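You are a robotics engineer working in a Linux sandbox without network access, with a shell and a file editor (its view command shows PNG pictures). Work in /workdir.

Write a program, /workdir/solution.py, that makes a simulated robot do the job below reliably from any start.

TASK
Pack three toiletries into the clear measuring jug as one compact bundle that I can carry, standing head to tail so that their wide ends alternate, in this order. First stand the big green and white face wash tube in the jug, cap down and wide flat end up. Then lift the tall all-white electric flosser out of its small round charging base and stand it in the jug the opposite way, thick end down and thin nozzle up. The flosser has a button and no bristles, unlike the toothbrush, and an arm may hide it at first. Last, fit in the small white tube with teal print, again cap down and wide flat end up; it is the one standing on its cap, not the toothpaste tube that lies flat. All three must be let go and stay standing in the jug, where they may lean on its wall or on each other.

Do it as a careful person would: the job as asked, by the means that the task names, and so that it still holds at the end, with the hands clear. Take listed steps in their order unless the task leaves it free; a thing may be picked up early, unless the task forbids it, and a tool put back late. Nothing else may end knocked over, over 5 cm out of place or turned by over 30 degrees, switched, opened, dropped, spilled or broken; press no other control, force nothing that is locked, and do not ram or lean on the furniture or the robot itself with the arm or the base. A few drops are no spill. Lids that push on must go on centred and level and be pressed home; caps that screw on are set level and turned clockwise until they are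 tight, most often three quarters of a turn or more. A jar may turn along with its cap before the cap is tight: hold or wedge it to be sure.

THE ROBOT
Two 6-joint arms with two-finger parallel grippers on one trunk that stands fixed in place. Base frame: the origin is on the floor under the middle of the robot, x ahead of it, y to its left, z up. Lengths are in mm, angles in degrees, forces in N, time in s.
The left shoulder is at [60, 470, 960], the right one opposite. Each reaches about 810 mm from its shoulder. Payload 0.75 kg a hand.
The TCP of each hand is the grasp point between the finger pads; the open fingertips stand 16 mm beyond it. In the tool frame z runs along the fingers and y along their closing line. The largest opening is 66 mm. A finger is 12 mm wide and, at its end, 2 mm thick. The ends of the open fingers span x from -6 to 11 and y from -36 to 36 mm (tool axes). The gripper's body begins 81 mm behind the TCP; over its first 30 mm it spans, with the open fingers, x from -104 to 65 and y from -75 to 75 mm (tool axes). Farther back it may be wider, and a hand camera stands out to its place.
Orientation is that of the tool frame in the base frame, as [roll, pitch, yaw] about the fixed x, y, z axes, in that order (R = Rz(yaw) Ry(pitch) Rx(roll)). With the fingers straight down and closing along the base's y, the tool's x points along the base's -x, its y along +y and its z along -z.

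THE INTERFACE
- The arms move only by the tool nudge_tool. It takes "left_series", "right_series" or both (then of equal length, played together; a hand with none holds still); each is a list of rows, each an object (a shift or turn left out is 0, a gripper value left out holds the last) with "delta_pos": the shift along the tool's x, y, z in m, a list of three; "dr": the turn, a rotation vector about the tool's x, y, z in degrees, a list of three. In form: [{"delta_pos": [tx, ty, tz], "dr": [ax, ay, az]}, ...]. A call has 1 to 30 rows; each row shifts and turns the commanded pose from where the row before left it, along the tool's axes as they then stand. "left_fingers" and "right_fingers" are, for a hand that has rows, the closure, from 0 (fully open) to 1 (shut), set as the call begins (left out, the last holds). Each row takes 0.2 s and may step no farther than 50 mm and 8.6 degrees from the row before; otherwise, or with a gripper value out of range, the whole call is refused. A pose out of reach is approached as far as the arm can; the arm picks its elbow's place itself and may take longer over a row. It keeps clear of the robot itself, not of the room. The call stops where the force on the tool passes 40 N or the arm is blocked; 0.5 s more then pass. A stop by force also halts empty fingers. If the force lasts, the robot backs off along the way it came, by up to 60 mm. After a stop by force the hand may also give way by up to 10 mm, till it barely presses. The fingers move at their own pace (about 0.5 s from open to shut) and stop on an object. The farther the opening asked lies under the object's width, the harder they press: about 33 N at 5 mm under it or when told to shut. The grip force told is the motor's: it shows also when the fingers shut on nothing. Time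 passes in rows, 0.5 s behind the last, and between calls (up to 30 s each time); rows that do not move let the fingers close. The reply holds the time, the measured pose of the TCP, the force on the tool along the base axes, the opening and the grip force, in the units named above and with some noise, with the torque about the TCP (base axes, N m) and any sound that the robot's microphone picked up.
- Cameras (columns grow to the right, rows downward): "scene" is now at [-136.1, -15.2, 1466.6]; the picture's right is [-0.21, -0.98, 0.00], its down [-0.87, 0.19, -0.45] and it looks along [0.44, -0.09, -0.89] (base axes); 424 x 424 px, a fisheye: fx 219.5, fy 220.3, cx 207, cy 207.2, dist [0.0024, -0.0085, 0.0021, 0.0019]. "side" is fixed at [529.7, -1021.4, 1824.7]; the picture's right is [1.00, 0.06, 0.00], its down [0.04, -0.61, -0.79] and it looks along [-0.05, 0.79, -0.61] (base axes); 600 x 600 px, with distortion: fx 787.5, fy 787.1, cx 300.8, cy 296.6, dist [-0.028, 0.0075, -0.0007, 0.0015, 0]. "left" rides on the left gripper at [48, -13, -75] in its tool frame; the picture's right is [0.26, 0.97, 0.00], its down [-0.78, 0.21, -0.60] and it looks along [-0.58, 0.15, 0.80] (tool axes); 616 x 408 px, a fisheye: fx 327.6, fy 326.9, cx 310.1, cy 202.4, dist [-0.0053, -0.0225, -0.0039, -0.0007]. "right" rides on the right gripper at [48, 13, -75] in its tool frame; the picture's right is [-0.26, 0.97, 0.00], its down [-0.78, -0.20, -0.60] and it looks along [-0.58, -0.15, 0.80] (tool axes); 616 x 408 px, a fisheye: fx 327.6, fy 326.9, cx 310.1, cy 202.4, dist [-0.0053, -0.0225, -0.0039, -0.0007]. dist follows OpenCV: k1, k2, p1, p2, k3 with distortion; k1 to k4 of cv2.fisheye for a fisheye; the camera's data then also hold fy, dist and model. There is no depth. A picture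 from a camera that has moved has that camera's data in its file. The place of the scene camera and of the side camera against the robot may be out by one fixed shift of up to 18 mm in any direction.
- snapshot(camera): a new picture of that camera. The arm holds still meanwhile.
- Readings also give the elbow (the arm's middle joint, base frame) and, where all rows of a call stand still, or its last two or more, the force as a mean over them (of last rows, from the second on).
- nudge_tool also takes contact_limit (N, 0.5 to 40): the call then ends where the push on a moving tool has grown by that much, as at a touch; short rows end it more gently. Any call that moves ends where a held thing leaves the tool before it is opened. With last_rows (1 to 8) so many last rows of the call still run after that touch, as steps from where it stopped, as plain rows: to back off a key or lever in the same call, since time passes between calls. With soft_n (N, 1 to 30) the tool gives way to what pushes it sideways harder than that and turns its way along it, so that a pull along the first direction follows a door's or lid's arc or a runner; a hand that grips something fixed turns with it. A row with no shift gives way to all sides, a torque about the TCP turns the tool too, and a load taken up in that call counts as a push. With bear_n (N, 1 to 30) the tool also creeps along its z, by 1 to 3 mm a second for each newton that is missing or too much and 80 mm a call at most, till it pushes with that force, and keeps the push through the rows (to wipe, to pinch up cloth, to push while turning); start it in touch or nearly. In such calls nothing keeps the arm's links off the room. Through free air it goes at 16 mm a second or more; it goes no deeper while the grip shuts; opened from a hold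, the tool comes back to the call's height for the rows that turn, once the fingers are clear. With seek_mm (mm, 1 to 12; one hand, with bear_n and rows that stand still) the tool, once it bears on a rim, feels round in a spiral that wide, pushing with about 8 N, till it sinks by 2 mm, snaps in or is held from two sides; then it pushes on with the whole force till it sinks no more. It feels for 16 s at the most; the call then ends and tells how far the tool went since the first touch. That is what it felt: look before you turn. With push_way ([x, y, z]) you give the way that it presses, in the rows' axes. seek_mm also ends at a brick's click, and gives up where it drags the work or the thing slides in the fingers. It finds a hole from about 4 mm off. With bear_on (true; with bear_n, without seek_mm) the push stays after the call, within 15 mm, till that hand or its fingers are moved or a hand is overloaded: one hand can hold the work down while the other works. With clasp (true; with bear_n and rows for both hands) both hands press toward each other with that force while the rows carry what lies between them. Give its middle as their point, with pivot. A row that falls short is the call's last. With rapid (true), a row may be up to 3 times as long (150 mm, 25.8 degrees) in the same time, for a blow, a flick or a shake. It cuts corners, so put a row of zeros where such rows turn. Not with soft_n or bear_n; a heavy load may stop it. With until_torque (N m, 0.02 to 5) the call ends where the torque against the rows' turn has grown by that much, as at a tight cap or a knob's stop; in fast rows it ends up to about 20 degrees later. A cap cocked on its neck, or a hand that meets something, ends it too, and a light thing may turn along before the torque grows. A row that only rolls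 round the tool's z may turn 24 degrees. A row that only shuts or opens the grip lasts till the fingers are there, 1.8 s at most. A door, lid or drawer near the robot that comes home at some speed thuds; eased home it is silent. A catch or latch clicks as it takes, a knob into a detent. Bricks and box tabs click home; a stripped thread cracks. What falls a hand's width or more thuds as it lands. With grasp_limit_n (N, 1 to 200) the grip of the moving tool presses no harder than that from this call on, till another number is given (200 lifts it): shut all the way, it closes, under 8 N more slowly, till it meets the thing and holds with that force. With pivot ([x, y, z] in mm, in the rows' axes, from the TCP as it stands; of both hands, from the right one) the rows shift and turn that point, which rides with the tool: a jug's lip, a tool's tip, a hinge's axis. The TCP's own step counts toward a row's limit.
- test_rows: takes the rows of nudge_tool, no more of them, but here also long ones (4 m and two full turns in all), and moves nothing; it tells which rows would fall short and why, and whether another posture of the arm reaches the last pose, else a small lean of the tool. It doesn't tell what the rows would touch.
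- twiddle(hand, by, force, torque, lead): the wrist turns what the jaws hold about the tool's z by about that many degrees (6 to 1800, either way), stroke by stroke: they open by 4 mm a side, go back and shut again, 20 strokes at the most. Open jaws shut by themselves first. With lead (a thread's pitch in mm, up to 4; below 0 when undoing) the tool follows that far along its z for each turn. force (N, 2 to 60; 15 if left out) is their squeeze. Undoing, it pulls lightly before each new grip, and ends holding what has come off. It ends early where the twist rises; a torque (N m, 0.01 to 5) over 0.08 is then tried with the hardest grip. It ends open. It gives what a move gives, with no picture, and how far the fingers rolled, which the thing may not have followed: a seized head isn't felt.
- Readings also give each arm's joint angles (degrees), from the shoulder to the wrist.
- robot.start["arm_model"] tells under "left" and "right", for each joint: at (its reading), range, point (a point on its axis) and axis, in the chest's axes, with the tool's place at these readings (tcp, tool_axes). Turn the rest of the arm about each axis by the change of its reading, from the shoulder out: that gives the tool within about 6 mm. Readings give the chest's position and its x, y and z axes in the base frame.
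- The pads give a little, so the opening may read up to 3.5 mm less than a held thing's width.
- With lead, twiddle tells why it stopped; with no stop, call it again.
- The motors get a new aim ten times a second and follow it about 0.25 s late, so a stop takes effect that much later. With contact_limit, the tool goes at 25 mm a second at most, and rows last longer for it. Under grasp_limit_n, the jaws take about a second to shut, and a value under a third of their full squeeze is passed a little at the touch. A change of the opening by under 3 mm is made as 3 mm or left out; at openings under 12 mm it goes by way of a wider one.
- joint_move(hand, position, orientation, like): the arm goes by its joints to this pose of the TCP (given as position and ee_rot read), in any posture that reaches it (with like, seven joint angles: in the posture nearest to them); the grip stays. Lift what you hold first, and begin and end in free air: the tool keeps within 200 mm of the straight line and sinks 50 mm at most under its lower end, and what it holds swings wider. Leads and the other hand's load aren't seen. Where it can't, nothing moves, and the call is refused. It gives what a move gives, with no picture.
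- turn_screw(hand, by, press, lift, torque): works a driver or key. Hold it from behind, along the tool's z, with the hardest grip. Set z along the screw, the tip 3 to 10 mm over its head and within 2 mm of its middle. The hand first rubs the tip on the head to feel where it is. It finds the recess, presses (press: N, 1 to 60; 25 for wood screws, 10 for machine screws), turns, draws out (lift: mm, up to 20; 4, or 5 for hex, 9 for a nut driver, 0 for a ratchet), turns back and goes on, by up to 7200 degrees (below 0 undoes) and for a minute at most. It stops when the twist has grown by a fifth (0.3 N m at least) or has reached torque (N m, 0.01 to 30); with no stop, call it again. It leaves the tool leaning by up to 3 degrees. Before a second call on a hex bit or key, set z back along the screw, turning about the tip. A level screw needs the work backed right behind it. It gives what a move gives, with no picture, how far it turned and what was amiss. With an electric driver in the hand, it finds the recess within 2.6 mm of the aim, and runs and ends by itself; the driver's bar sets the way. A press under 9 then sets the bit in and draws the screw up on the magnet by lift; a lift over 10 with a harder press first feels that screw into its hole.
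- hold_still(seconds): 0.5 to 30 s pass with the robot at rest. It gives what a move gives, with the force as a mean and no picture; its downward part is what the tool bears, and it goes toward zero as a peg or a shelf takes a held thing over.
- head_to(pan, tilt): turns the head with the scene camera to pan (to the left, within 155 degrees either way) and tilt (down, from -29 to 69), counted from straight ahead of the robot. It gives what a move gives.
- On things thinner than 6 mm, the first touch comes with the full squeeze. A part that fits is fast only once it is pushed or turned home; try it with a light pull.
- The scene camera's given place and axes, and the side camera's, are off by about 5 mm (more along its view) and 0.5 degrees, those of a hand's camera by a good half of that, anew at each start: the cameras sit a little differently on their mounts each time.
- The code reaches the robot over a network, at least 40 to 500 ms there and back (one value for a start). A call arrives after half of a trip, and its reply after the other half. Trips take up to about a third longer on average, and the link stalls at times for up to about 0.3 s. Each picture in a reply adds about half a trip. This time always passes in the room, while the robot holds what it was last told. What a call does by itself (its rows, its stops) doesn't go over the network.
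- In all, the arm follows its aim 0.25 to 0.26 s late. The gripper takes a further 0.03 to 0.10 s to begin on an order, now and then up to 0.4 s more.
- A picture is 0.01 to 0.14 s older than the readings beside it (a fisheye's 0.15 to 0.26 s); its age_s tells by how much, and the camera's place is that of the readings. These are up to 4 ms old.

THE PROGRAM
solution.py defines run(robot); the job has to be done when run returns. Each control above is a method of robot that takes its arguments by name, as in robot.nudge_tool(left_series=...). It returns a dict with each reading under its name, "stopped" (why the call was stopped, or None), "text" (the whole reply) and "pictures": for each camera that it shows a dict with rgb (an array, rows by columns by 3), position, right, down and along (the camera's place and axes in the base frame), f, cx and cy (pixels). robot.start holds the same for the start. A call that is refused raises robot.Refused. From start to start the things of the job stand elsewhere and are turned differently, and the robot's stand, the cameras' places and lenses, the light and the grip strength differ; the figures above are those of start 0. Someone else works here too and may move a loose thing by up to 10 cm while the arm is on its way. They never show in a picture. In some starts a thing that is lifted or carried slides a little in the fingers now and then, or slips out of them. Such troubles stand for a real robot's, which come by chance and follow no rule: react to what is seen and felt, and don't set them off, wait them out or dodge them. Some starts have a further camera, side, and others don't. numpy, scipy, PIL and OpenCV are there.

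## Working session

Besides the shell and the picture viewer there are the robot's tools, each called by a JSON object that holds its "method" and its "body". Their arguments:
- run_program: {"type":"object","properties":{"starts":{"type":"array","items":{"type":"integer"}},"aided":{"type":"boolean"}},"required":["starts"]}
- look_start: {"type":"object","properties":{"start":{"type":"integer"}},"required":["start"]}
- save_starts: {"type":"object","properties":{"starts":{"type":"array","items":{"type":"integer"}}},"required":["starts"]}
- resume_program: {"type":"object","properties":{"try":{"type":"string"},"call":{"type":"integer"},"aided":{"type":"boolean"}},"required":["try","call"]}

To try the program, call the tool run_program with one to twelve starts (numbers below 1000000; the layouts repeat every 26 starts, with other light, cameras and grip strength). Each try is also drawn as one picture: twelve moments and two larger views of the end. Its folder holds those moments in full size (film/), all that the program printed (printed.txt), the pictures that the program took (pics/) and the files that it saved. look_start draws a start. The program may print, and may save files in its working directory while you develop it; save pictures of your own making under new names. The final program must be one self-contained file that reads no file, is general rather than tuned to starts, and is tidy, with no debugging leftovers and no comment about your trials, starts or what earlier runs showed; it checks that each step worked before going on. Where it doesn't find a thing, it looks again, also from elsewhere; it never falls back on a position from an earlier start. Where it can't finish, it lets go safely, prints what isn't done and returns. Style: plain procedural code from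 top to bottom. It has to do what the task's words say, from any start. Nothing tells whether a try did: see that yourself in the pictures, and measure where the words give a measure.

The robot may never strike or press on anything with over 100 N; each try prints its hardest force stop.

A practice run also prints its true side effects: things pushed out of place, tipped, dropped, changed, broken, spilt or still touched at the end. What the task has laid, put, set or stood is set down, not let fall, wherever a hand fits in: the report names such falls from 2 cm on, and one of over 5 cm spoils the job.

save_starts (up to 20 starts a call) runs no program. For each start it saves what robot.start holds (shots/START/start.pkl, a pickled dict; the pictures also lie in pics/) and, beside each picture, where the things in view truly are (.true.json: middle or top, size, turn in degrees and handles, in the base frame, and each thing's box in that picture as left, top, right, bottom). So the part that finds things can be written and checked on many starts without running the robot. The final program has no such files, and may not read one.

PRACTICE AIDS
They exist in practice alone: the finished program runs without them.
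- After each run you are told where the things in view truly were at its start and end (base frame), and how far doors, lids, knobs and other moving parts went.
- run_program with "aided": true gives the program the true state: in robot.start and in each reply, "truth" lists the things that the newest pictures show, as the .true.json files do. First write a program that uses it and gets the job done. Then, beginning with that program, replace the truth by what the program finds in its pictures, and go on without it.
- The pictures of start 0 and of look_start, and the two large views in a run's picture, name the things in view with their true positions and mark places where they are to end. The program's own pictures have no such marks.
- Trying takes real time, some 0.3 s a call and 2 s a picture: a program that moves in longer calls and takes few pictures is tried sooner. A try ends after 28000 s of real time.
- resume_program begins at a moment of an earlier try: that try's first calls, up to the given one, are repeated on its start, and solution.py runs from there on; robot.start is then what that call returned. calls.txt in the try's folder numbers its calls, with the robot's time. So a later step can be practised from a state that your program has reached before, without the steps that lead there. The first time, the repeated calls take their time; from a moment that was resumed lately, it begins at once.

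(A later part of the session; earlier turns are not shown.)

```bash
cd /workdir && cat src/d_plan.py
```

```text
# ---------------------------------------------------------------- clearance

# A stance is the row x, y, z, heading, dip of a hand whose fingers close level.
# A grip is: the thing's name, the grasp point from its foot (x along the heading, z along its axis), the
# hand's dip at which it is upright, and its turn about its axis (90 for a tube that is held by its edges).
UPPER_ARM, FOREARM, WRIST_TO_TIP = 306.0, 300.0, 200.0
FINGER = np.array([[12, -1, 11, 4], [0, -7, 13, 8], [-13, -13, 16, 13], [-26, -18, 20, 18],
                   [-40, -24, 25, 22], [-58, -31, 26, 25]], float)
BODY = np.array([[x, y, -97, 20] for x in (-20, 11) for y in (-57, -28, 0, 28, 57)]
                + [[-80, 0, -105, 30], [-52, 0, -107, 22], [43, 0, -95, 22], [0, 0, -140, 38], [0, 0, -195, 38]], float)


def pose_of(stance):
    return stance[..., :3], pointing(stance[..., 3], stance[..., 4])


def stance_of(pose):
    heading = wrapped(bearing(pose[1][:, 1]) - 90)
    ahead, _, up = about(2, -heading) @ pose[1][:, 2]
    return np.r_[pose[0], heading, np.degrees(np.arctan2(-up, ahead))]


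def backed(stance, distance, lift=0.0):
    """The stance drawn back along the fingers, and lifted."""
    moved = np.array(stance, float)
    moved[..., :3] += lift * UP - distance * pose_of(moved)[1][..., 2]
    return moved


def held_pose(stance, grip):
    axes = about(2, stance[..., 3]) @ about(1, stance[..., 4] - grip[2])
    return stance[..., :3] - apply(axes, grip[1]), axes @ about(2, grip[3])


def hand_balls(opening):
    """Balls (x, y, z, radius) in the tool's axes that make up the hand."""
    balls = []
    for (z, low, high, thickness), side in itertools.product(FINGER, (1, -1)):
        radius = 6 + max(-z, 0) / 10
        balls += [[x, side * (opening / 2 + thickness - radius), z, radius] for x in {low + radius, high - radius}]
    return np.r_[balls, BODY]


def thing_balls(name):
    """Balls in a thing's frame that make it up. Only those round its foot stand out to its surface."""
    heights = np.arange(16, height_of(name), 17.0)
    balls = [np.r_[point, 3] for point in arc(PROFILE[name][0, 1] - 3, 3, 0, 157.5, 8)]
    for z, wide, thick in zip(heights, *section(name, heights)):
        radius = max(thick, 6) - 2
        reach = max(wide - 2 - radius, 0)
        balls += [[x, 0, z, radius] for x in ({-reach, 0, reach} if reach > 4 else {0})]
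    return np.array(balls)


def gap_to(name, pose, points):
    """Distances from points to a thing, or to the "mouth" of the jug for a hand that works in it.

    Deep in the mouth, where a touch does no harm, the wall counts less.
    """
    shape = "jug" if name == "mouth" else name
    x, y, z = np.moveaxis((points - pose[0][..., None, :]) @ pose[1], -1, 0)
    wide, thick = section(shape, z)
    above = z - height_of(shape)
    beside = np.hypot(np.maximum(np.abs(x) - wide + thick, 0), y) - thick
    if name == "mouth":
        above = above + 0.7 * np.maximum(beside - 8, 0)
        beside = -beside - 1.5 + np.clip(-above / 6 - 2, 0, 7)
    gap = np.hypot(np.maximum(beside, 0), np.maximum(above, 0)) + np.minimum(np.maximum(beside, above), 0)
    if shape == "jug":
        handle = np.sqrt((x - np.clip(x, 66, 93)) ** 2 + y ** 2 + (z - np.clip(z, 45, 128)) ** 2) - 9
        spout = np.sqrt((x + JUG_SPOUT - 7) ** 2 + y ** 2 + (z - height_of(shape) + 7) ** 2) - 7
        gap = np.minimum(gap, np.minimum(np.where(x > 60, handle, np.inf), spout))
    return gap


def shortfall(gap, wanted):
    """A cost for gaps under the wanted one, and more for overlaps, over the stances of a way (last axis)."""
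    lack = np.maximum(1 - gap / wanted, 0) ** 2 + np.maximum(0.5 - gap / 4, 0) ** 2
    return lack.max(axis=-1) + lack.mean(axis=-1)


def dislike(value, mild, most):
    """A cost that grows gently on the scale `mild` and steeply from `most` on."""
    return (value / mild) ** 2 + (value / most) ** 8


def strain(job, hand, stances):
    """A cost for ways that come near the end of the arm's reach, or straighten, fold or twist its wrist."""
    position, axes = pose_of(stances)
    wrist = position - WRIST_TO_TIP * axes[..., 2] - job[hand]["points"][1]
    span = length(wrist)
    bend = np.arccos(np.clip((span ** 2 + FOREARM ** 2 - UPPER_ARM ** 2) / (2 * span * FOREARM), -1, 1))
    slope = np.degrees(np.arcsin(wrist[..., 2] / span) - bend)
    local = np.swapaxes(pointing(bearing(wrist), -slope), -1, -2) @ axes
    pitch = np.degrees(np.arccos(np.clip(local[..., 2, 2], -1, 1)))
    twist = np.maximum(np.abs(bearing(local[..., 2])), np.abs(bearing(local[..., 2, :] * [-1, 1, 1])))
    return (shortfall(598 - span, 7) + 0.05 * shortfall(598 - span, 40) + shortfall(span - 230, 40)
            + 0.5 * shortfall(pitch - 5, 15) + shortfall(124 - pitch, 8) + shortfall(170 - twist, 30))


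def risk(job, hand, stances, opening, things, margin, grip=None, floors=(45, 45)):
    """A cost for each way (stances along the last axis but one) that passes closer than `margin` to anything.

    `floors` are the heights over the counter that count as taken up, for the hand and for what it holds.
    """
    balls = hand_balls(opening)
    parts = [(placed(pose_of(stances), balls[:, :3]), balls[:, 3], floors[0], margin)]
    if grip:
        balls = thing_balls(grip[0])
        parts.append((placed(held_pose(stances, grip), balls[:, :3]), balls[:, 3], floors[1], margin + 4))
    cost = strain(job, hand, stances)
    for points, radii, lowest, wanted in parts:
        x, z = points[..., 0], points[..., 2] - job["counter"]
        crowd = np.minimum(np.maximum(job["crowded from"] - x, z - 140), job["crowded from"] + 60 - x)
        gaps = [z - lowest, crowd]
        gaps += [gap_to(name, pose, points) for name, pose in things.items() if not grip or name != grip[0]]
        cost = cost + sum(shortfall(np.min(gap - radii, axis=-1), wanted) for gap in gaps)
    return cost


def crowding(stances, others):
    """A cost for each way on which the hand comes near the other hand at any of its stances."""
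    apart = length(backed(stances, 80)[..., None, :3] - backed(others, 80)[:, :3])
    return shortfall(apart.min(axis=-1) - 210, 50)


def line_of(start, end, count):
    """`count` stances from `start` to `end`, both included; there may be many of each."""
    return np.moveaxis(np.linspace(start, end, count), 0, -2)


# ---------------------------------------------------------------- planning

# A plan for one thing is the row: its spot in the jug (x, y), the hand's heading there, its dip,
# the thing's lean as it enters, the shift (x, y) of its foot as it enters, the height of the foot
# over the jug's floor at the release, the hand's heading at the grasp, the thing's lean at the release,
# the height on the thing of the grasp point.
ORDER = ("face wash", "flosser", "small tube")
GRASP_HEIGHT = {"face wash": 125.0, "flosser": 184.0, "small tube": 100.0}
HELD_OPENING = {"face wash": 11.0, "flosser": 7.0, "small tube": 8.0}
SLIDE_PER_CLOSING = {"face wash": 3.0, "flosser": 14.0, "small tube": 3.6}
RELEASE_OPENING = {"face wash": 25.0, "flosser": 32.0, "small tube": 18.0}
GRASP_OPENING, RETREAT = 44.0, 60.0
FLOSSER_HEADING, FLOSSER_DIP = -13.0, 17.0
PLAN_SPREAD = np.array([4, 4, 20, 8, 7, 7, 7, 4, 8, 2, 2.0])


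def grasp_stance(job, name, plans):
    foot, axes = job["things"][name]
    return np.column_stack([foot + plans[:, 10:11] * axes[:, 2], plans[:, 8], plans[:, 3]])


def way_out(stance):
    """The stances by which the flosser is lifted from its base and drawn out from beside the mirror."""
    ahead = np.r_[about(2, FLOSSER_HEADING)[:, 0], 0, 0]
    return np.stack([backed(stance, 0, lift) - back * ahead for lift, back in ((25, 0), (30, 110), (95, 230))], axis=-2)


def grip_on(job, name):
    """The grip in which a thing is held, or None."""
    grips = [job[hand]["grip"] for hand in HANDS]
    return next((grip for grip in grips if grip and grip[0] == name), None)


def way_in(job, name, plans):
    """The stances, from over the jug down to the release, that put a thing on its spot, and the grip."""
    grip = grip_on(job, name) or (name, plans[:, None, 10:11] * UP, plans[:, 3:4], 0)
    heading, dip, lean = plans[:, 2:5].T
    over = height_of("jug") + 16 + PROFILE[name][0, 1] * np.abs(np.sin(np.radians(lean)))
    start = np.column_stack([plans[:, :2] + plans[:, 5:7], over, heading, dip - lean])
    end = np.column_stack([plans[:, :2], JUG_FLOOR + np.abs(plans[:, 7]), heading, dip - plans[:, 9]])
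    stances = line_of(start, end, 9)
    stances[..., :3] += job["things"]["jug"][0] + stances[..., :3] - held_pose(stances, grip)[0]
    return stances, grip


def plan_cost(job, name, hand, plans, things):
    """A cost for each plan to put a thing in among `things`, with its grasp unless it is held already."""
    cost, others = 0.0, {key: pose for key, pose in things.items() if key != name}
    if name in TUBES and not grip_on(job, name):
        grasp = grasp_stance(job, name, plans)
        stances = np.stack([backed(grasp, 60), backed(grasp, 30), grasp, backed(grasp, 0, 25)], axis=1)
        skew = wrapped(plans[:, 8] - bearing(job["things"][name][1][:, 0]), 180)
        cost = risk(job, hand, stances, GRASP_OPENING, others, 18) + dislike(skew, 35, 27)
        cost += dislike(plans[:, 3] - 57, 90, 35) + dislike(plans[:, 10] - GRASP_HEIGHT[name], 9, 7)
    elif not grip_on(job, name):
        cost = strain(job, hand, way_out(grasp_stance(job, name, plans))) + dislike(plans[:, 3] - FLOSSER_DIP, 30, 10)
    others["mouth"] = others.pop("jug")
    stances, grip = way_in(job, name, plans)
    leaving = np.stack([backed(stances[:, -1], distance) for distance in (0, RETREAT / 2, RETREAT)], axis=1)
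    cost += risk(job, hand, stances, HELD_OPENING[name], others, 11, grip, (45, -100))
    cost += 0.3 * risk(job, hand, leaving, RELEASE_OPENING[name], others, 8)
    room = PROFILE["jug"][0, 1] - PROFILE[name][0, 1] - 1.5 - length(plans[:, :2])
    cost += np.maximum(1 - room / 4, 0) ** 2 / 3 + np.maximum(-room - 3, 0) ** 2
    drop = np.abs(plans[:, 7])
    cost += (drop / 20) ** 2 + (np.maximum(drop - 14, 0) / 6) ** 2
    return cost + dislike(plans[:, 4], 60, 40) + dislike(plans[:, 9], 12, 7)


def joint_cost(job, hands, plans, counted):
    """The cost of the plans (one row or many for each thing) for the things `counted`."""
    things, cost = dict(job["things"]), 0.0
    count = max(len(plan) for plan in plans.values())
    for name, plan in plans.items():
        plan = np.broadcast_to(plan, (count, len(PLAN_SPREAD)))
        if name in counted:
            cost = cost + plan_cost(job, name, hands[name], plan, things)
        foot = things["jug"][0] + np.column_stack([plan[:, :2], np.full(count, JUG_FLOOR)])
        things[name] = foot[:, None], about(2, plan[:, None, 2])
    return cost


def improved(job, hands, plans, name, spread, counted, effort=(7, 64)):
    """The plans with the one for `name` made better, and the cost of those `counted`."""
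    fixed = (3, 8, 10) if grip_on(job, name) else (8, 10) if name == "flosser" else ()
    spread = spread * ~np.isin(np.arange(len(spread)), fixed)
    plan, cost = minimise(lambda trials: joint_cost(job, hands, {**plans, name: trials}, counted),
                          plans[name], spread, *effort)
    return {**plans, name: plan[None]}, cost


def first_plan(job, name, hand):
    """The cost and the plan with which a hand would put a thing alone in the middle of the jug."""
    heading = bearing(job["things"]["jug"][0] - job[hand]["points"][1])
    foot, axes = job["things"][name]
    outward = bearing(foot - job[hand]["points"][1])
    facing = outward + wrapped(bearing(axes[:, 0]) - outward, 180)
    grasps = [(60, facing), (60, facing + 180 * np.sign(outward - facing))]
    if grip_on(job, name):
        grasps = [(grip_on(job, name)[2], heading)]
    elif name == "flosser":
        grasps = [(FLOSSER_DIP, FLOSSER_HEADING)]
    found = []
    for dip, grasp in grasps:
        plans = {name: np.array([[0, 0, heading, dip, 5, 0, 0, 0, grasp, 0, GRASP_HEIGHT[name]]])}
        plans, cost = improved(job, {name: hand}, plans, name, PLAN_SPREAD * (np.arange(len(PLAN_SPREAD)) > 1), [name])
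        found.append((cost, hand, plans[name]))
    return min(found, key=lambda option: option[0])


def polished(job, hands, plans, rounds):
    names = list(plans)
    for repeat in range(rounds):
        for name in reversed(names):
            plans, cost = improved(job, hands, plans, name, PLAN_SPREAD / (1 + repeat), names[names.index(name):], (9, 80))
    return cost, plans


def plan_packing(job, names):
    """Choose a hand and a plan for each of the things still to be packed, so that all get room."""
    hands, alone = {}, {}
    for name in names:
        options = HANDS
        if grip_on(job, name):
            options = [job["hands"][name]]
        elif name == "flosser":
            options = [min(HANDS, key=lambda hand: length(job["things"][name][0] - job[hand]["points"][1]))]
        _, hands[name], alone[name] = min((first_plan(job, name, hand) for hand in options), key=lambda o: o[0])
    ring = {"face wash": (20, 0), "flosser": (24, 135), "small tube": (25, 240)}
    found = []
    for start, way in itertools.product(range(0, 360, 40), (1, -1)):
        plans, total = {name: alone[name].copy() for name in names}, 0.0
        for name in names:
            radius, angle = ring[name]
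            plans[name][0, :2] = radius * about(2, start + way * angle)[:2, 0]
        for name in names:
            plans, cost = improved(job, hands, plans, name, PLAN_SPREAD * np.where(np.arange(len(PLAN_SPREAD)) < 2, 0.3, 1), [name])
            total += cost
        found.append((total, plans))
    found = [polished(job, hands, plans, 2) for _, plans in sorted(found, key=lambda option: option[0])[:3]]
    cost, plans = min(found, key=lambda option: option[0])
    return hands, plans, cost


def plan_edge_grip(job, name, hands):
    """The cost, hand and stance with which a lying tube is best taken by its edges, to be turned upright."""
    foot, axes = job["things"][name]
    others = {other: pose for other, pose in job["things"].items() if other != name}
    height, found = 0.6 * height_of(name), []

    def stances(rows):
        tips = foot + rows[:, :1] * axes[:, 2]
        tips[:, 2] = np.maximum(tips[:, 2], job["counter"] + 8)
        return np.column_stack([tips - apply(pointing(rows[:, 1], rows[:, 2]), np.array([4, 0, 12])), rows[:, 1:]])

    for hand, (flip, dip, leeway) in itertools.product(hands, ((0, 111, 8), (180, 52, 18))):
        wanted = np.array([height, bearing(axes[:, 2]) + flip, dip])

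        def cost(rows):
            way = np.stack([backed(stances(rows), *back) for back in ((70, 0), (35, 0), (0, 0), (0, 60))], axis=1)
            off = dislike(rows - wanted, [30, 25, 3 * leeway], [0.13 * height_of(name), 12, leeway]).sum(axis=1)
            return risk(job, hand, way, WIDEST, others, 12, None, (-15, 0)) + off

        row, least = minimise(cost, wanted, [8, 5, leeway / 2])
        found.append((least, hand, stances(row[None])[0]))
    return min(found, key=lambda option: option[0])


def plan_set_down(job, hand):
    """The stance in which the held thing hangs upright over a free spot near where a tube has stood."""
    grip, vacated = job[hand]["grip"], job["vacated"]

    def ways(rows):
        end = np.column_stack([rows[:, :2], np.full(len(rows), job["counter"]), rows[:, 2], np.full(len(rows), grip[2])])
        end[:, :3] += end[:, :3] - held_pose(end, grip)[0]
        return np.stack([backed(end, *back) for back in ((0, 60), (0, 30), (0, 0), (RETREAT, 0))], axis=1)

    def cost(rows):
        near = risk(job, hand, ways(rows), WIDEST, job["things"], 25, grip, (5, -100))
        return near + dislike(length(rows[:, :2] - vacated[:2]), 80, 55)

    guesses = [[*vacated[:2], heading] for heading in range(0, 360, 10)]
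    return ways(minimise(cost, guesses, [20, 20, 15])[0][None])[0, 0]
```

```bash
cd /workdir && head -c 29000 src/e_act.py
```

```text
# ---------------------------------------------------------------- moving

REST = np.array([280, 450, 1180, 0, 65.0])
WAITING = np.array([420, 330, 1230, -25, 0.0])


class Setback(Exception):
    """A step hasn't worked; the message tells why."""


def mirrored(stance, hand):
    return stance * [1, SIDE[hand], 1, SIDE[hand], 1]


def outward(job, hand, point):
    return bearing(point - job[hand]["points"][1])


def untwisted(job, hand, stance):
    """The stance with its heading counted the short way round from the arm's own direction."""
    heading = outward(job, hand, stance[:3])
    return np.r_[stance[:3], heading + wrapped(stance[3] - heading), stance[4]]


def stance_now(job, hand):
    return untwisted(job, hand, stance_of(where(job, hand)))


def move(job, hand, stances, step):
    """Move through stances, checking that a held thing stays held. Returns why the arm was stopped, or None.

    The things taper where they are held, so the fingers' opening tells how far one has slid.
    """
    arm = job[hand]
    opening = arm["opening"]
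    stopped = drive(job, hand, [pose_of(stance) for stance in stances], step)
    if arm["grip"] and arm["opening"] < 1:
        arm["grip"] = None
        raise Setback("it has slipped out of the fingers")
    if arm["grip"] and not arm["grip"][3] and opening - arm["opening"] > 0.35:
        arm["grip"][1][2] += (opening - arm["opening"]) * SLIDE_PER_CLOSING[arm["grip"][0]]
    return stopped


def follow(job, hand, stances, step=30.0):
    """Move through stances. A stretched arm may be stopped by its own friction, so it goes on once, slowly."""
    if move(job, hand, stances, step):
        nearest = np.argmin(length(np.array(stances)[:, :3] - where(job, hand)[0]))
        stopped = move(job, hand, stances[nearest:], step / 2)
        if stopped:
            raise Setback(f"the {hand} arm was stopped: {stopped}")


def settle(job, hand, stance, tolerance, tries=4):
    """Work off what the soft joints leave between the hand and a stance."""
    for _ in range(tries):
        position, axes = where(job, hand)
        if max(length(position - stance[:3]), 2 * length(turn_between(axes, pose_of(stance)[1]))) < tolerance:
            break
        move(job, hand, [stance], 10)


def travel(job, hand, goal):
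    """Go to a stance by a way that keeps the hand, and what it holds, clear of the things."""
    arm = job[hand]
    start, goal = stance_now(job, hand), untwisted(job, hand, goal)
    straight = np.linspace(start, goal, 4)

    def ways(bends):
        corners = np.tile(straight, (len(bends), 1, 1))
        corners[:, 1:3] += bends.reshape(-1, 2, 5)
        return np.concatenate([line_of(corners[:, k], corners[:, k + 1], 7)[:, 1:] for k in range(3)], axis=1)

    def cost(bends):
        stances = ways(bends)
        steps = length(np.diff(stances, axis=1, prepend=np.tile(start, (len(bends), 1, 1))) * [1, 1, 1, 2, 2])
        pieces = stances.reshape(len(bends), 6, 3, 5)
        near = risk(job, hand, pieces, arm["opening"], job["things"], 28, arm["grip"], (45, 55)).sum(axis=1)
        near += crowding(pieces, stance_now(job, OTHER[hand])[None]).sum(axis=1)
        return near + steps.sum(axis=1) / 1500 + np.sum(steps ** 2, axis=1) / 30000

    bends, _ = minimise(cost, np.zeros(10), np.tile([45, 45, 45, 10, 10], 2), 10, 120)
    follow(job, hand, ways(bends[None])[0], 30)


# ---------------------------------------------------------------- looking

SURVEY = np.array([[250, 0, 1135, 0, 65], [250, 150, 1160, -15, 80], [230, 260, 1130, -35, 60],
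                   [230, 300, 1150, 5, 55], [350, 300, 1160, -65, 80], [420, 380, 1140, -70, 50],
                   [380, 440, 1170, -15, 45]], float)
FRONT, BACK = ((200, -480), (640, 320)), ((560, 100), (880, 620))
SURE = 0.3


def picture(job, hand):
    return add_evidence(job, photograph(job, hand))


def look(job, hand, target, heading, dip, distance, shunned=()):
    """Take a picture of a point from about the given side, slant and distance, away from shunned stances."""
    camera = np.array([48, -13 * SIDE[hand], -75])
    sight = unit(np.array([-0.47, 0.08 * SIDE[hand], 0.88]))

    def stances(rows):
        offset = apply(pointing(rows[:, 0], rows[:, 1]), camera + rows[:, 2:] * sight)
        return np.column_stack([target - offset, rows[:, :2]])

    def cost(rows):
        near = risk(job, hand, stances(rows)[:, None], WIDEST, job["things"], 30)
        near += crowding(stances(rows)[:, None], np.array([*shunned, stance_now(job, OTHER[hand])]))
        return near + np.sum(((rows - [heading, dip, distance]) / [50, 40, 200]) ** 2, axis=1)

    best, _ = minimise(cost, [heading, dip, distance], [25, 10, 50], 8, 100)
    travel(job, hand, stances(best[None])[0])
    if job[hand]["opening"] < WIDEST - 5:
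        set_fingers(job, hand, WIDEST)
    return picture(job, hand)


def middle_of(job, name):
    foot, axes = job["things"][name]
    return foot + axes[:, 2] * height_of(name) / 2


def foot_level(job, name):
    return job["counter"] + (FLOSSER_SEAT if name == "flosser" else 0)


def survey(job):
    """Photograph the counter with both hands and calibrate the arms from those pictures."""
    views = []
    follow(job, "right", [mirrored(REST, "right")])
    for hand in HANDS:
        for stance in SURVEY:
            follow(job, hand, [mirrored(stance, hand)])
            views.append(photograph(job, hand))
        follow(job, hand, [mirrored(REST, hand)])
    calibrate(job, views)
    return [add_evidence(job, view) for view in views]


def find(job, name, views):
    """Search the views for a thing that stands upright, and note its pose if it is seen for sure."""
    pose = locate(name, views, *(BACK if name == "flosser" else FRONT), foot_level(job, name))
    seen = share_seen(views, name, pose) > SURE
    if seen:
        job["things"][name] = pose
        if name != "flosser":
            job["crowded from"] = max(job["crowded from"], pose[0][0] + 70)
    return seen


def confirm(job, name, views, tolerance):
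    """Check in the last of the views that a thing is still in its place; return its pose by all of them."""
    foot, level = job["things"][name][0], foot_level(job, name)
    here, around = (locate(name, views[-1:], foot - reach, foot + reach, level) for reach in (2, 130))
    shares = [share_seen(views[-1:], name, pose) for pose in (here, around)]
    if length(here[0] - foot) > tolerance or shares[0] < max(shares[1] - 0.1, SURE / 2):
        raise Setback(f"the {name} is no longer where it was")
    return locate(name, views, here[0] - 2, here[0] + 2, level)


def past_contents(job, views, name, spot):
    """The views without what the things already packed hide of a thing on this spot in the jug."""
    return [partly_hidden(view, name, spot, {other: job["things"][other] for other in job["packed"]}) for view in views]


def find_in_jug(job, name, views):
    """Search the views for a thing in the jug, and note its pose if it is seen for sure."""
    jug, expected = job["things"]["jug"][0], job["things"][name]
    pose = locate_in_jug(name, past_contents(job, views, name, expected[0]), jug, expected)
    views = past_contents(job, views, name, pose[0])
    seen = max(share_seen(views, name, pose), *(share_seen([view], name, pose) - 0.12 for view in views)) > SURE
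    if seen:
        job["things"][name] = pose
    return seen


def measure_grip(job, hand, views):
    """Correct a grip by how the held thing shows in the views."""
    name, point, dip, twist = job[hand]["grip"]
    known, spread = np.r_[point, dip], np.array([3, 0.5, 3, 10] if twist else [2, 0.5, 3, 3])
    stance = stance_now(job, hand)
    views = past_contents(job, views, name, held_pose(stance, job[hand]["grip"])[0])

    def cost(rows):
        pose = held_pose(np.tile(stance, (len(rows), 1)), (name, rows[:, :3], rows[:, 3], twist))
        return 1.5 * np.log1p(((rows - known) / spread) ** 2).sum(axis=1) - score_of(views, name, pose)[0]

    trials = known + np.random.default_rng(0).normal(size=(4000, 4)) * spread * [2, 1, 3, 3]
    best, _ = minimise(cost, np.r_[known[None], trials], spread / 2, 4, 120)
    best, _ = minimise(cost, best + np.outer(np.arange(-40, 50), [0, 0, 1, 0]), spread / 2, 8, 120)
    grip = name, best[:3], best[3], twist
    if share_seen(views, name, held_pose(stance, grip)) > 0.7 * SURE:
        job[hand]["grip"] = grip
        if not twist:
            job["plans"][name][0, 3] = best[3]


def grip_views(job, hand):
    """Pictures that show a held thing: the other hand's, and for the flosser the holding hand's as well."""
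    lookers = [OTHER[hand]] + [hand] * (job[hand]["grip"][0] == "flosser")
    return [picture(job, looker) for looker in lookers]


# ---------------------------------------------------------------- picking and packing

def grasp(job, hand, name, stance, opening, width, twist=0):
    """From just before a thing, close in on it and grip it where it is about `width` across."""
    set_fingers(job, hand, opening)
    follow(job, hand, [backed(stance, 35)], 15)
    settle(job, hand, backed(stance, 35), 4)
    follow(job, hand, [stance], 12)
    settle(job, hand, stance, 3)
    set_fingers(job, hand, 0)
    if not max(width - 12, 1) < job[hand]["opening"] < width + 8:
        raise Setback(f"the fingers have closed to {job[hand]['opening']} mm, which isn't a grip on it")
    stance = stance_now(job, hand)
    foot, axes = job["things"][name]
    ahead, _, up = axes[:, 2] @ about(2, stance[3])
    lean = np.degrees(np.arctan2(ahead, up))
    point = (stance[:3] - foot) @ about(2, stance[3]) @ about(1, lean)
    job[hand]["grip"] = name, point * [1, 0, 1], stance[4] - lean, twist
    job["lifted"].add(name)


def grasp_as_planned(job, hand, name):
    plan = job["plans"][name]
    grasp(job, hand, name, grasp_stance(job, name, plan)[0], GRASP_OPENING, HELD_OPENING[name])
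    plan[0, 3] = job[hand]["grip"][2]
    return stance_now(job, hand)


def let_down(job, hand, level):
    """Lower the held thing till its foot is at this level, and let go of it."""
    stance = stance_now(job, hand)
    foot, axes = held_pose(stance, job[hand]["grip"])
    move(job, hand, [backed(stance, 0, min(level - 2 - foot[2], 0))], 5)
    job["things"][job[hand]["grip"][0]] = np.r_[foot[:2], level], about(2, bearing(axes[:, 0]))
    job[hand]["grip"] = None
    set_fingers(job, hand, job[hand]["opening"] + 30)
    follow(job, hand, [backed(stance_now(job, hand), RETREAT)], 12)


def lift(job, hand, name, height, step, most_slide):
    """Lift a thing just gripped. Returns how far it has slid in the fingers; if too far, it is let go again."""
    gripped_at = job[hand]["grip"][1][2]
    move(job, hand, [backed(stance_now(job, hand), 0, height)], step)
    if name == "flosser":
        measure_grip(job, hand, [picture(job, hand)])
    slid = job[hand]["grip"][1][2] - gripped_at
    if slid > most_slide:
        let_down(job, hand, foot_level(job, name))
        raise Setback("it has slid in the fingers")
    return max(slid, 0)


def pick_tube(job, hand, name):
    plan = job["plans"][name]
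    foot, axes = job["things"][name]
    target = foot + (height_of(name) - 35) * UP
    side = np.sign(wrapped(outward(job, hand, target) - plan[0, 8]))
    views = []
    for swing, distance in ((65, 220), (28, 165)):
        views.append(look(job, hand, target, plan[0, 8] + side * swing, plan[0, 3], distance))
        job["things"][name] = confirm(job, name, views, 14)
    if abs(wrapped(bearing(job["things"][name][1][:, 0]) - bearing(axes[:, 0]), 180)) > 20:
        raise Setback("it has been turned")
    travel(job, hand, backed(grasp_stance(job, name, plan)[0], 55))
    job["vacated"] = foot
    grasp_as_planned(job, hand, name)
    lift(job, hand, name, 40, 15, 11)


def pick_flosser(job, hand, name):
    plan = job["plans"][name]
    stance = grasp_stance(job, name, plan)[0]
    ahead = np.r_[about(2, FLOSSER_HEADING)[:, 0], 0, 0]
    travel(job, hand, stance - 230 * ahead + [0, 0, 40, 0, 22])
    views = []
    for offset in ([0, 70, 20, -12, 22], [0, 0, 0, 0, 14]):
        follow(job, hand, [stance - 130 * ahead + offset])
        views.append(picture(job, hand))
    job["things"][name] = confirm(job, name, views, 25)
    follow(job, hand, [backed(grasp_stance(job, name, plan)[0], 75)], 20)
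    job["things"][name] = confirm(job, name, views + [picture(job, hand)], 12)
    stance = grasp_as_planned(job, hand, name)
    lifted, *drawn = way_out(backed(stance, 0, lift(job, hand, name, 25, 6, 19)))
    settle(job, hand, lifted, 6)
    follow(job, hand, drawn, 15)


def watch_jug(job, name):
    """Bring the free hand to where it sees the jug without being in the way, and check the jug's place."""
    hand, middle = OTHER[job["hands"][name]], middle_of(job, "jug")
    plan = job["plans"][name]
    shunned = np.r_[way_in(job, name, plan)[0][0], grasp_stance(job, name, plan)]
    view = look(job, hand, middle + 45 * UP, outward(job, hand, middle), 58, 340, shunned)
    confirm(job, "jug", [view], 7)


def lower(job, hand, name):
    """Go down into the jug in stages, watched by the other hand, till the thing stands or meets something."""
    for first, last in ((1, 3), (3, 6), (6, 8), (8, 9)):
        if first in (3, 8):
            measure_grip(job, hand, grip_views(job, hand))
        stances = way_in(job, name, job["plans"][name])[0][0, first:last]
        move(job, hand, stances, 6)
        if where(job, hand)[0][2] > stances[-1, 2] + 9:
            return
    settle(job, hand, stances[-1], 2.5, 1)


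def put_in(job, hand, name):
    """Carry the held thing over the jug, check both there, lower it in and let go."""
    overs = np.array([backed(way_in(job, name, job["plans"][name])[0][0, 0], 0, lift) for lift in (34, 22, 10)])
    over = overs[np.argmin(strain(job, hand, overs[:, None]) + [0, 0.1, 0.2])]
    travel(job, hand, over)
    views = grip_views(job, hand)
    confirm(job, "jug", views[:1], 7)
    measure_grip(job, hand, views)
    job["plans"], _ = improved(job, job["hands"], job["plans"], name, PLAN_SPREAD / 4, list(job["plans"]))
    stances = way_in(job, name, job["plans"][name])[0][0]
    settle(job, hand, stances[0], 3)
    lower(job, hand, name)
    stance = stance_now(job, hand)
    foot, _ = held_pose(stance, job[hand]["grip"])
    if foot[2] > job["counter"] + JUG_FLOOR + 32:
        follow(job, hand, [*stances[stances[:, 2] > stance[2]][::-1], over], 12)
        raise Setback("something was in its way into the jug")
    job[hand]["grip"] = None
    job["things"][name] = np.r_[foot[:2], job["counter"] + JUG_FLOOR], about(2, stance[3])
    set_fingers(job, hand, RELEASE_OPENING[name])
    follow(job, hand, [backed(stance, RETREAT)], 12)


def inspect(job, hand, name):
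    """Look into the jug, and check that the thing stands there; look on if it isn't seen just as it was left."""
    axes, middle = job["things"]["jug"][1], middle_of(job, "jug") + 30 * UP
    left_at, expected = job["things"][name], middle_of(job, name)
    views = [picture(job, OTHER[hand])]
    for looker, swing in ((hand, 0), (hand, 55), (OTHER[hand], 0), (hand, -55)):
        heading = outward(job, looker, middle)
        if name in TUBES:
            heading += wrapped(bearing(left_at[1][:, 1]) - heading, 180)
        views.append(look(job, looker, middle, heading + swing, 85, 260))
        job["things"].update({"jug": (confirm(job, "jug", views, 25)[0], axes), name: left_at})
        for packed in job["packed"]:
            find_in_jug(job, packed, views)
        seen = find_in_jug(job, name, views)
        if seen and (len(views) > 3 or length(middle_of(job, name) - expected) < 8):
            job["packed"].append(name)
            del job["plans"][name]
            return
    raise Setback("it doesn't show in the jug")


def pack(job, name):
    """Put one thing in the jug, or go on with that if it is held already."""
    hand = job["hands"][name]
    if not job[hand]["grip"]:
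        travel(job, hand, mirrored(REST, hand))
    watch_jug(job, name)
    if not job[hand]["grip"]:
        (pick_tube if name in TUBES else pick_flosser)(job, hand, name)
    put_in(job, hand, name)
    inspect(job, hand, name)
    if job["plans"]:
        _, job["plans"] = polished(job, job["hands"], job["plans"], 2)


# ---------------------------------------------------------------- starting over after a setback

def watch_held(job, hand):
    """Look at the held thing aslant with the other hand, and measure its grip."""
    looker, stance, grip = OTHER[hand], stance_now(job, hand), job[hand]["grip"]
    foot, axes = held_pose(stance, grip)
    middle = foot + axes[:, 2] * height_of(grip[0]) / 2
    heading = outward(job, looker, middle)
    view = look(job, looker, middle, heading + wrapped(stance[3] + 45 - heading, 90), 55, 330)
    measure_grip(job, hand, [view, picture(job, hand)])


def set_down(job, hand):
    """Stand the held thing on the counter and let go of it."""
    for _ in range(2):
        over = plan_set_down(job, hand)
        travel(job, OTHER[hand], mirrored(REST, OTHER[hand]))
        travel(job, hand, over)
        watch_held(job, hand)
    settle(job, hand, np.r_[over[:4], job[hand]["grip"][2]], 3)
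    let_down(job, hand, job["counter"])


def stand_up(job, name, views):
    """Take a lying tube by its edges and stand it on the counter again."""
    _, hand, stance = plan_edge_grip(job, name, HANDS)
    middle = middle_of(job, name)
    views = views + [look(job, hand, middle, outward(job, hand, middle), 85, 240)]
    job["things"][name] = locate_lying(name, views[-1:], middle - 15, middle + 15, job["counter"])
    cost, _, stance = plan_edge_grip(job, name, [hand])
    if cost > 12 or share_seen(views[-1:], name, job["things"][name]) < SURE:
        raise Setback("it lies where the fingers can't get at it")
    travel(job, hand, backed(stance, 80))
    foot, axes = job["things"][name]
    grasp(job, hand, name, stance, WIDEST, 2 * section(name, (stance[:3] - foot) @ axes[:, 2])[0], 90)
    follow(job, hand, [backed(stance, 0, 0.8 * height_of(name))], 10)
    watch_held(job, hand)
    set_down(job, hand)


def withdraw(job):
    """Take the hands back from the things; a thing that is held ready for the jug stays held."""
    for hand in HANDS:
        arm = job[hand]
        if arm["grip"] and arm["grip"][3]:
            set_down(job, hand)
        if not arm["grip"] and arm["opening"] < WIDEST - 5:
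            set_fingers(job, hand, arm["opening"] + 25)
            move(job, hand, [backed(stance_now(job, hand), RETREAT)], 12)
            set_fingers(job, hand, WIDEST)
        if where(job, hand)[0][0] > job["crowded from"] + 60:
            follow(job, hand, way_out(stance_now(job, hand))[1:], 15)
        travel(job, hand, mirrored(WAITING + [0, 0, 0, 0, arm["grip"][2]] if arm["grip"] else REST, hand))


def look_around(job, name, attempt):
    """New views from the free hands of where a thing may be, at each attempt from other sides."""
    spots = {hand: [(380, 130 * side, 25 * side), (400, -20 * side, -20 * side), (400, -150 * side, 10 * side)]
             for hand, side in SIDE.items()}
    if name == "flosser":
        spots = {"left": [(720, 460, 15), (720, 380, -20), (720, 280, 15), (720, 280, -15)]}
    views = []
    for hand in spots:
        if not job[hand]["grip"]:
            for x, y, swing in spots[hand]:
                target = np.array([x, y, foot_level(job, name) + height_of(name) / 2])
                heading = outward(job, hand, target) + swing + 15 * np.sin(2.0 * attempt)
                views.append(look(job, hand, target, heading, 50 if name == "flosser" else 68, 400))
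            travel(job, hand, mirrored(REST, hand))
    return views


def search(job, name, views):
    """Find a thing in the views, or else in new ones. A tube that has fallen over is stood up."""
    for attempt in range(1, 5):
        if find(job, name, views):
            return
        if name in TUBES and "vacated" in job:
            pose = locate_lying(name, views, *FRONT, job["counter"])
            if share_seen(views, name, pose) > SURE:
                job["things"][name] = pose
                stand_up(job, name, views)
        views = look_around(job, name, attempt)
    raise Setback(f"the {name} can't be found on the counter")


def take_stock(job, name, attempt):
    """Find the jug and the things anew, and plan what is left to do."""
    views = look_around(job, "jug", attempt)
    was = job["things"]["jug"][0]
    search(job, "jug", views)
    for packed in job["packed"]:
        foot, axes = job["things"][packed]
        job["things"][packed] = foot + job["things"]["jug"][0] - was, axes
    for packed in job["packed"]:
        find_in_jug(job, packed, views)
    if name in job["lifted"] and not grip_on(job, name) and find_in_jug(job, name, views):
        job["packed"].append(name)
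    left = [other for other in ORDER if other not in job["packed"]]
    for other in left:
        if other == name and not grip_on(job, name):
            search(job, name, views if name in TUBES else look_around(job, name, attempt))
        elif other in TUBES and not grip_on(job, other):
            find(job, other, views)
    if left:
        job["hands"], job["plans"], _ = plan_packing(job, left)


def give_up(job):
    """Leave nothing in the hands, and take them clear."""
    for _ in range(3):
        try:
            for hand in HANDS:
                if job[hand]["grip"]:
                    set_down(job, hand)
            return withdraw(job)
        except (Setback, job["robot"].Refused) as reason:
            print("While clearing the hands:", reason)


# ---------------------------------------------------------------- the job

def pack_or_try_again(job, name):
    for attempt in range(5):
        try:
            if attempt:
                withdraw(job)
                take_stock(job, name, attempt)
            if name not in job["packed"]:
                pack(job, name)
            return
        except (Setback, job["robot"].Refused) as reason:
            print(f"Setback with the {name}: {reason}")
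    raise Setback(f"too many setbacks with the {name}")


def run(robot):
    job = {"robot": robot, "counter": 900.0, "crowded from": 540.0, "things": {}, "lifted": set(), "packed": []}
    for hand in HANDS:
        job[hand] = {"offsets": np.zeros(12), "trail": TRAIL.copy(), "rising": np.zeros(6, int), "grip": None}
    take_readings(job, robot.start)
    try:
        for hand in HANDS:
            reset_aim(job, hand)
        views = survey(job)
        for name in ("jug",) + ORDER:
            search(job, name, views)
        job["hands"], job["plans"], _ = plan_packing(job, ORDER)
        for name in ORDER:
            pack_or_try_again(job, name)
    except (Setback, robot.Refused) as reason:
        print("Stopping:", reason)
    give_up(job)
    left = [name for name in ORDER if name not in job["packed"]]
    print("Not packed: " + ", ".join(left) if left else "All three stand in the jug.")
```

```bash
cd /workdir && tail -c +29001 src/e_act.py; cat src/dev.py
```

```text
# ===== DEV ONLY =====
import pickle, time, sys, traceback
np.set_printoptions(precision=1, suppress=True, linewidth=250)
_LOG=open('dev.txt','w'); _V=[]; _T={}; _J={}; _clock=[0]; _SEEN={}
_TN={'face wash':'face wash tube','small tube':'muscle gel tube','flosser':'power flosser','jug':'jug'}
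def _p(*a): print(f'{_clock[0]:6.1f}',*a,file=_LOG,flush=True)
def _who():
    f=sys._getframe(2);o=[]
    while f and f.f_code.co_name!='run':
        if not f.f_code.co_name.startswith(('_','<')) and f.f_code.co_name not in('pack','follow','picture','pack_or_try_again','move'): o.append(f.f_code.co_name)
        f=f.f_back
    return '/'.join(o[::-1])
def _rel(n):
    t=_T.get(_TN[n]);j=_T.get('jug')
    if not t or not j: return ''
    return f"{n[:4]} {np.array(t['centre'][:2])-j['top'][:2]} foot {t['foot_top_z'][0]:.0f} tilt {t['tilt']}"
class _Robot:
    def __init__(s,r): s.r=r;s.start=r.start;s.Refused=r.Refused;s._truth(r.start)
    def _truth(s,r):
        _T.update({t['name']:t for t in r.get('truth',[])})
        for t in r.get('truth',[]):
            c=np.array(t.get('centre',t.get('top',[0,0,0])));n=t['name']
            held=any(_J['job'][h]['grip'] and _TN[_J['job'][h]['grip'][0]]==n for h in HANDS) if 'job' in _J else False
            if n in _SEEN and length(c-_SEEN[n])>3 and not held and n not in('measuring jug','wrapped bandage','flosser button'): _p('  MOVED',n,_SEEN[n],'->',c,t.get('yaw'),t.get('tilt'))
            if n not in _SEEN or held or length(c-_SEEN[n])>3: _SEEN[n]=c
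    def __getattr__(s,k):
        def _call(**a):
            r=getattr(s.r,k)(**a)
            if 'clock' in r: _clock[0]=r['clock'];_J['reply']=r
            s._truth(r)
            for w in ('heard','reach'):
                if w in r['text']: i=r['text'].index(w);_p('  TEXT',r['text'][max(0,i-10):i+90].replace('\n',' '))
            if r.get('stopped'): _p('  STOP',r['stopped'][:150])
            return r
        return _call
_drive,_photo,_fingers,_run,_cal,_pp,_find,_confirm,_mg,_fc,_pol,_print=drive,photograph,set_fingers,run,calibrate,plan_packing,find,confirm,measure_grip,find_in_jug,polished,print
def drive(job,hand,poses,*a,**k):
    _J['job']=job;r=_drive(job,hand,poses,*a,**k);P=where(job,hand);g=job[hand]['grip'];w=_who()
    if not w.startswith('survey'):
        o=''
        if g: 
            f,ax=held_pose(stance_of(P),g);c=f+ax[:,2]*height_of(g[0])/2
            o=f"mine {c[:2]-job['things']['jug'][0][:2]} {f[2]-job['counter']+900:.0f} {np.degrees(np.arccos(ax[2,2])):.0f} | "+_rel(g[0])
        _p(w[-28:],hand[0],stance_of(P).round(),'e',(P[0]-poses[-1][0]).round(),turn_between(poses[-1][1],P[1]).round(),'F',np.round(_J['reply'][hand+'_force']),'op',job[hand]['opening'],'q',np.round(_J['reply'][hand+'_joint angles'][3:]),o)
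    return r
def set_fingers(job,hand,opening,**k):
    r=_fingers(job,hand,opening,**k);_p(_who(),hand[0],'fingers',round(opening),'->',job[hand]['opening'],_J['reply'][hand+'_grip_force']);return r
def photograph(job,hand):
    v=_photo(job,hand)
    _V.append((v,dict(who=_who(),clock=_clock[0],truth=dict(_T),things=dict(job['things']),grip={h:job[h]['grip'] for h in HANDS},pose={h:where(job,h) for h in HANDS},opening={h:job[h]['opening'] for h in HANDS})))
    if not _who().startswith('survey'): _p(_who(),'PHOTO',len(_V)-1,hand[0])
    return v
def _err(n,p):
    t=_T.get(_TN[n]);return f"err {p[0][:2]-t.get('top',t.get('centre'))[:2]} {wrapped(bearing(p[1][:,0])-t['yaw'],360 if n=='jug' else 180):.0f}" if t else ''
def find(job,name,views):
    r=_find(job,name,views);p=job['things'].get(name)
    _p('FIND',name,r,*([p[0].round(),f'{share_seen(views,name,p):.2f}',_err(name,p)] if p else []));return r
def confirm(job,name,views,tol):
    r=_confirm(job,name,views,tol);_p('CONFIRM',name,r[0]-job['things'][name][0],f'{share_seen(views[-1:],name,r):.2f}',_err(name,r));return r
def measure_grip(job,hand,views):
    g=job[hand]['grip'];_mg(job,hand,views);h=job[hand]['grip'];_p('GRIP',g[0],np.r_[g[1],g[2]],'->',np.r_[h[1],h[2]],*[f"{share_seen([v],g[0],held_pose(stance_now(job,hand),h)):.2f}" for v in views])
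_peg=plan_edge_grip
def plan_edge_grip(job,name,hands):
    r=_peg(job,name,hands);_p('EDGE',round(r[0],2),r[1],r[2],'mid',middle_of(job,name),bearing(job['things'][name][1][:,2]).round());return r
def find_in_jug(job,n,views):
    r=_fc(job,n,views);f,ax=job['things'][n];vs=past_contents(job,views,n,f)
    _p('INJUG',n,r,(f+ax[:,2]*height_of(n)/2-job['things']['jug'][0])[:2].round(),f'{np.degrees(np.arccos(ax[2,2])):.0f} {share_seen(vs,n,(f,ax)):.2f}',*[f'{share_seen([v],n,(f,ax)):.1f}' for v in vs],'|',_rel(n))
    return r
def calibrate(job,views):
    r=_cal(job,views);_p('CAL',r,round(job['counter'],1),job['left']['offsets'],job['right']['offsets']);return r
def plan_packing(job,names):
    r=_pp(job,names);_p('PLAN',round(r[2],2))
    for n in r[1]: _p('   ',n,r[0][n],r[1][n][0].round())
    return r
def polished(job,hands,plans,rounds):
    r=_pol(job,hands,plans,rounds)
    if 'plan_packing' not in _who(): _p('POLISH',round(r[0],2),*[p[0].round() for p in r[1].values()])
    return r
def print(*a,**k):
    _print(*a,**k)
    if not k: _p('PRINT',*a)
def run(robot):
    t0=time.time()
    try: _run(_Robot(robot))
    except Exception: _p(traceback.format_exc());_print('EXC',traceback.format_exc()[-300:])
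    _p('END real',round(time.time()-t0))
    job=_J['job'];keep=('rgb','position','frame','axes','points','read','opening','hand','place','sight','f','fy','cx','cy','dist')
    pickle.dump(([({k:v[k] for k in keep},m) for v,m in _V],{k:v for k,v in job.items() if k not in('robot','reply')}),open('log.pkl','wb'))
```

{"method": "run_program", "body": {"starts": [0], "aided": true}}

```text
start 0: the program ran to its end; ended at 1601 s after 512 calls; force stops 0; side effects: none; picture: runs/021_start0/film.png
truly, at the start (base frame, mm): face wash tube middle [416.0, 7.0, 970.0], turned -170.0 degrees; jug top [378.0, -138.0, 904.0], turned -84.0 degrees; power flosser middle [778.0, 316.0, 1036.0], turned -78.0 degrees; muscle gel tube middle [410.0, -314.0, 956.0], turned 122.0 degrees; measuring jug middle [380.0, -153.0, 972.0], turned -84.0 degrees; hairbrush middle [444.0, 172.0, 930.0], turned -7.0 degrees; white face cloth middle [479.0, 190.0, 907.0], its own corners [[336.0, 98.0, 905.0], [340.0, 102.0, 910.0], [639.0, 136.0, 908.0], [636.0, 139.0, 903.0]], 50% lying open; box clasp middle [602.0, -52.0, 944.0], turned to -0.0 degrees (shut 0.0, open 80.0); bandage box middle [628.0, -220.0, 951.0], turned -90.0 degrees; wrapped bandage middle [633.0, -219.0, 944.0], its own corners [[591.0, -204.0, 902.0], [591.0, -234.0, 902.0], [662.0, -234.0, 996.0], [662.0, -204.0, 996.0]], 68% lying open; wrapped bandage middle [639.0, -221.0, 949.0], its own corners [[602.0, -206.0, 902.0], [602.0, -236.0, 902.0], [665.0, -236.0, 1004.0], [665.0, -206.0, 1004.0]], 60% lying open; wrapped bandage middle [645.0, -219.0, 954.0], its own corners [[614.0, -204.0, 902.0], [614.0, -234.0, 902.0], [667.0, -234.0, 1010.0], [667.0, -204.0, 1010.0]], 49%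 lying open; wrapped bandage middle [649.0, -221.0, 957.0], its own corners [[622.0, -206.0, 902.0], [622.0, -236.0, 902.0], [668.0, -236.0, 1014.0], [668.0, -206.0, 1014.0]], 45% lying open
truly, at the end (base frame, mm): face wash tube middle [378.0, -164.0, 974.0], turned -25.0 degrees; jug top [379.0, -139.0, 904.0], turned -82.0 degrees; power flosser middle [353.0, -125.0, 1023.0], turned -102.0 degrees; muscle gel tube middle [399.0, -120.0, 960.0], turned 104.0 degrees; flosser button middle [338.0, -122.0, 1026.0], slid to -0.0 (shut 0.0, open 2.0); measuring jug middle [380.0, -153.0, 972.0], turned -82.0 degrees; white face cloth middle [479.0, 190.0, 907.0], its own corners [[336.0, 98.0, 905.0], [340.0, 102.0, 910.0], [639.0, 136.0, 908.0], [636.0, 139.0, 903.0]], 50% lying open; hairbrush middle [444.0, 172.0, 930.0], turned -7.0 degrees
truly, parts that move: box clasp turns from 0 (shut) to 80 (open) degrees: -0 at the start, -0 to -0 on the way, -0 at the end; top vanity drawer slides from 0 (shut) to 380 (open) mm: 0 at the start, 0 to 0 on the way, 0 at the end; mirror light knob turns from 0 (shut) to 90 (open) degrees: 0 at the start, 0 to 0 on the way, 0 at the end; lighted mirror head turns from -10 (shut) to 32 (open) degrees: 29.6 at the start, 29.6 to 29.6 on the way, 29.6 at the end; flosser button slides from 0 (shut) to 2 (open) mm: -0 at the start, -0 to -0 on the way, -0 at the end; soap pump slides from 0 (shut) to 12 (open) mm: -0 at the start, -0 to -0 on the way, -0 at the end; corner tap lever turns from 0 (shut) to 24 (open) degrees: -0 at the start, -0 to -0 on the way, -0 at the end; white mirror head turns from -15 (shut) to 35 (open) degrees: 17.1 at the start, 17.1 to 17.1 on the way, 17.1 at the end
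Setback with the face wash: it has slipped out of the fingers
Setback with the face wash: it has slipped out of the fingers
Setback with the small tube: it has slid in the fingers
Setback with the small tube: the jug is no longer where it was
Setback with the small tube: the small tube can't be found on the counter
Setback with the small tube: the small tube can't be found on the counter
Setback with the small tube: the small tube can't be found on the counter
Stopping: too many setbacks with the small tube
Not packed: small tube
```

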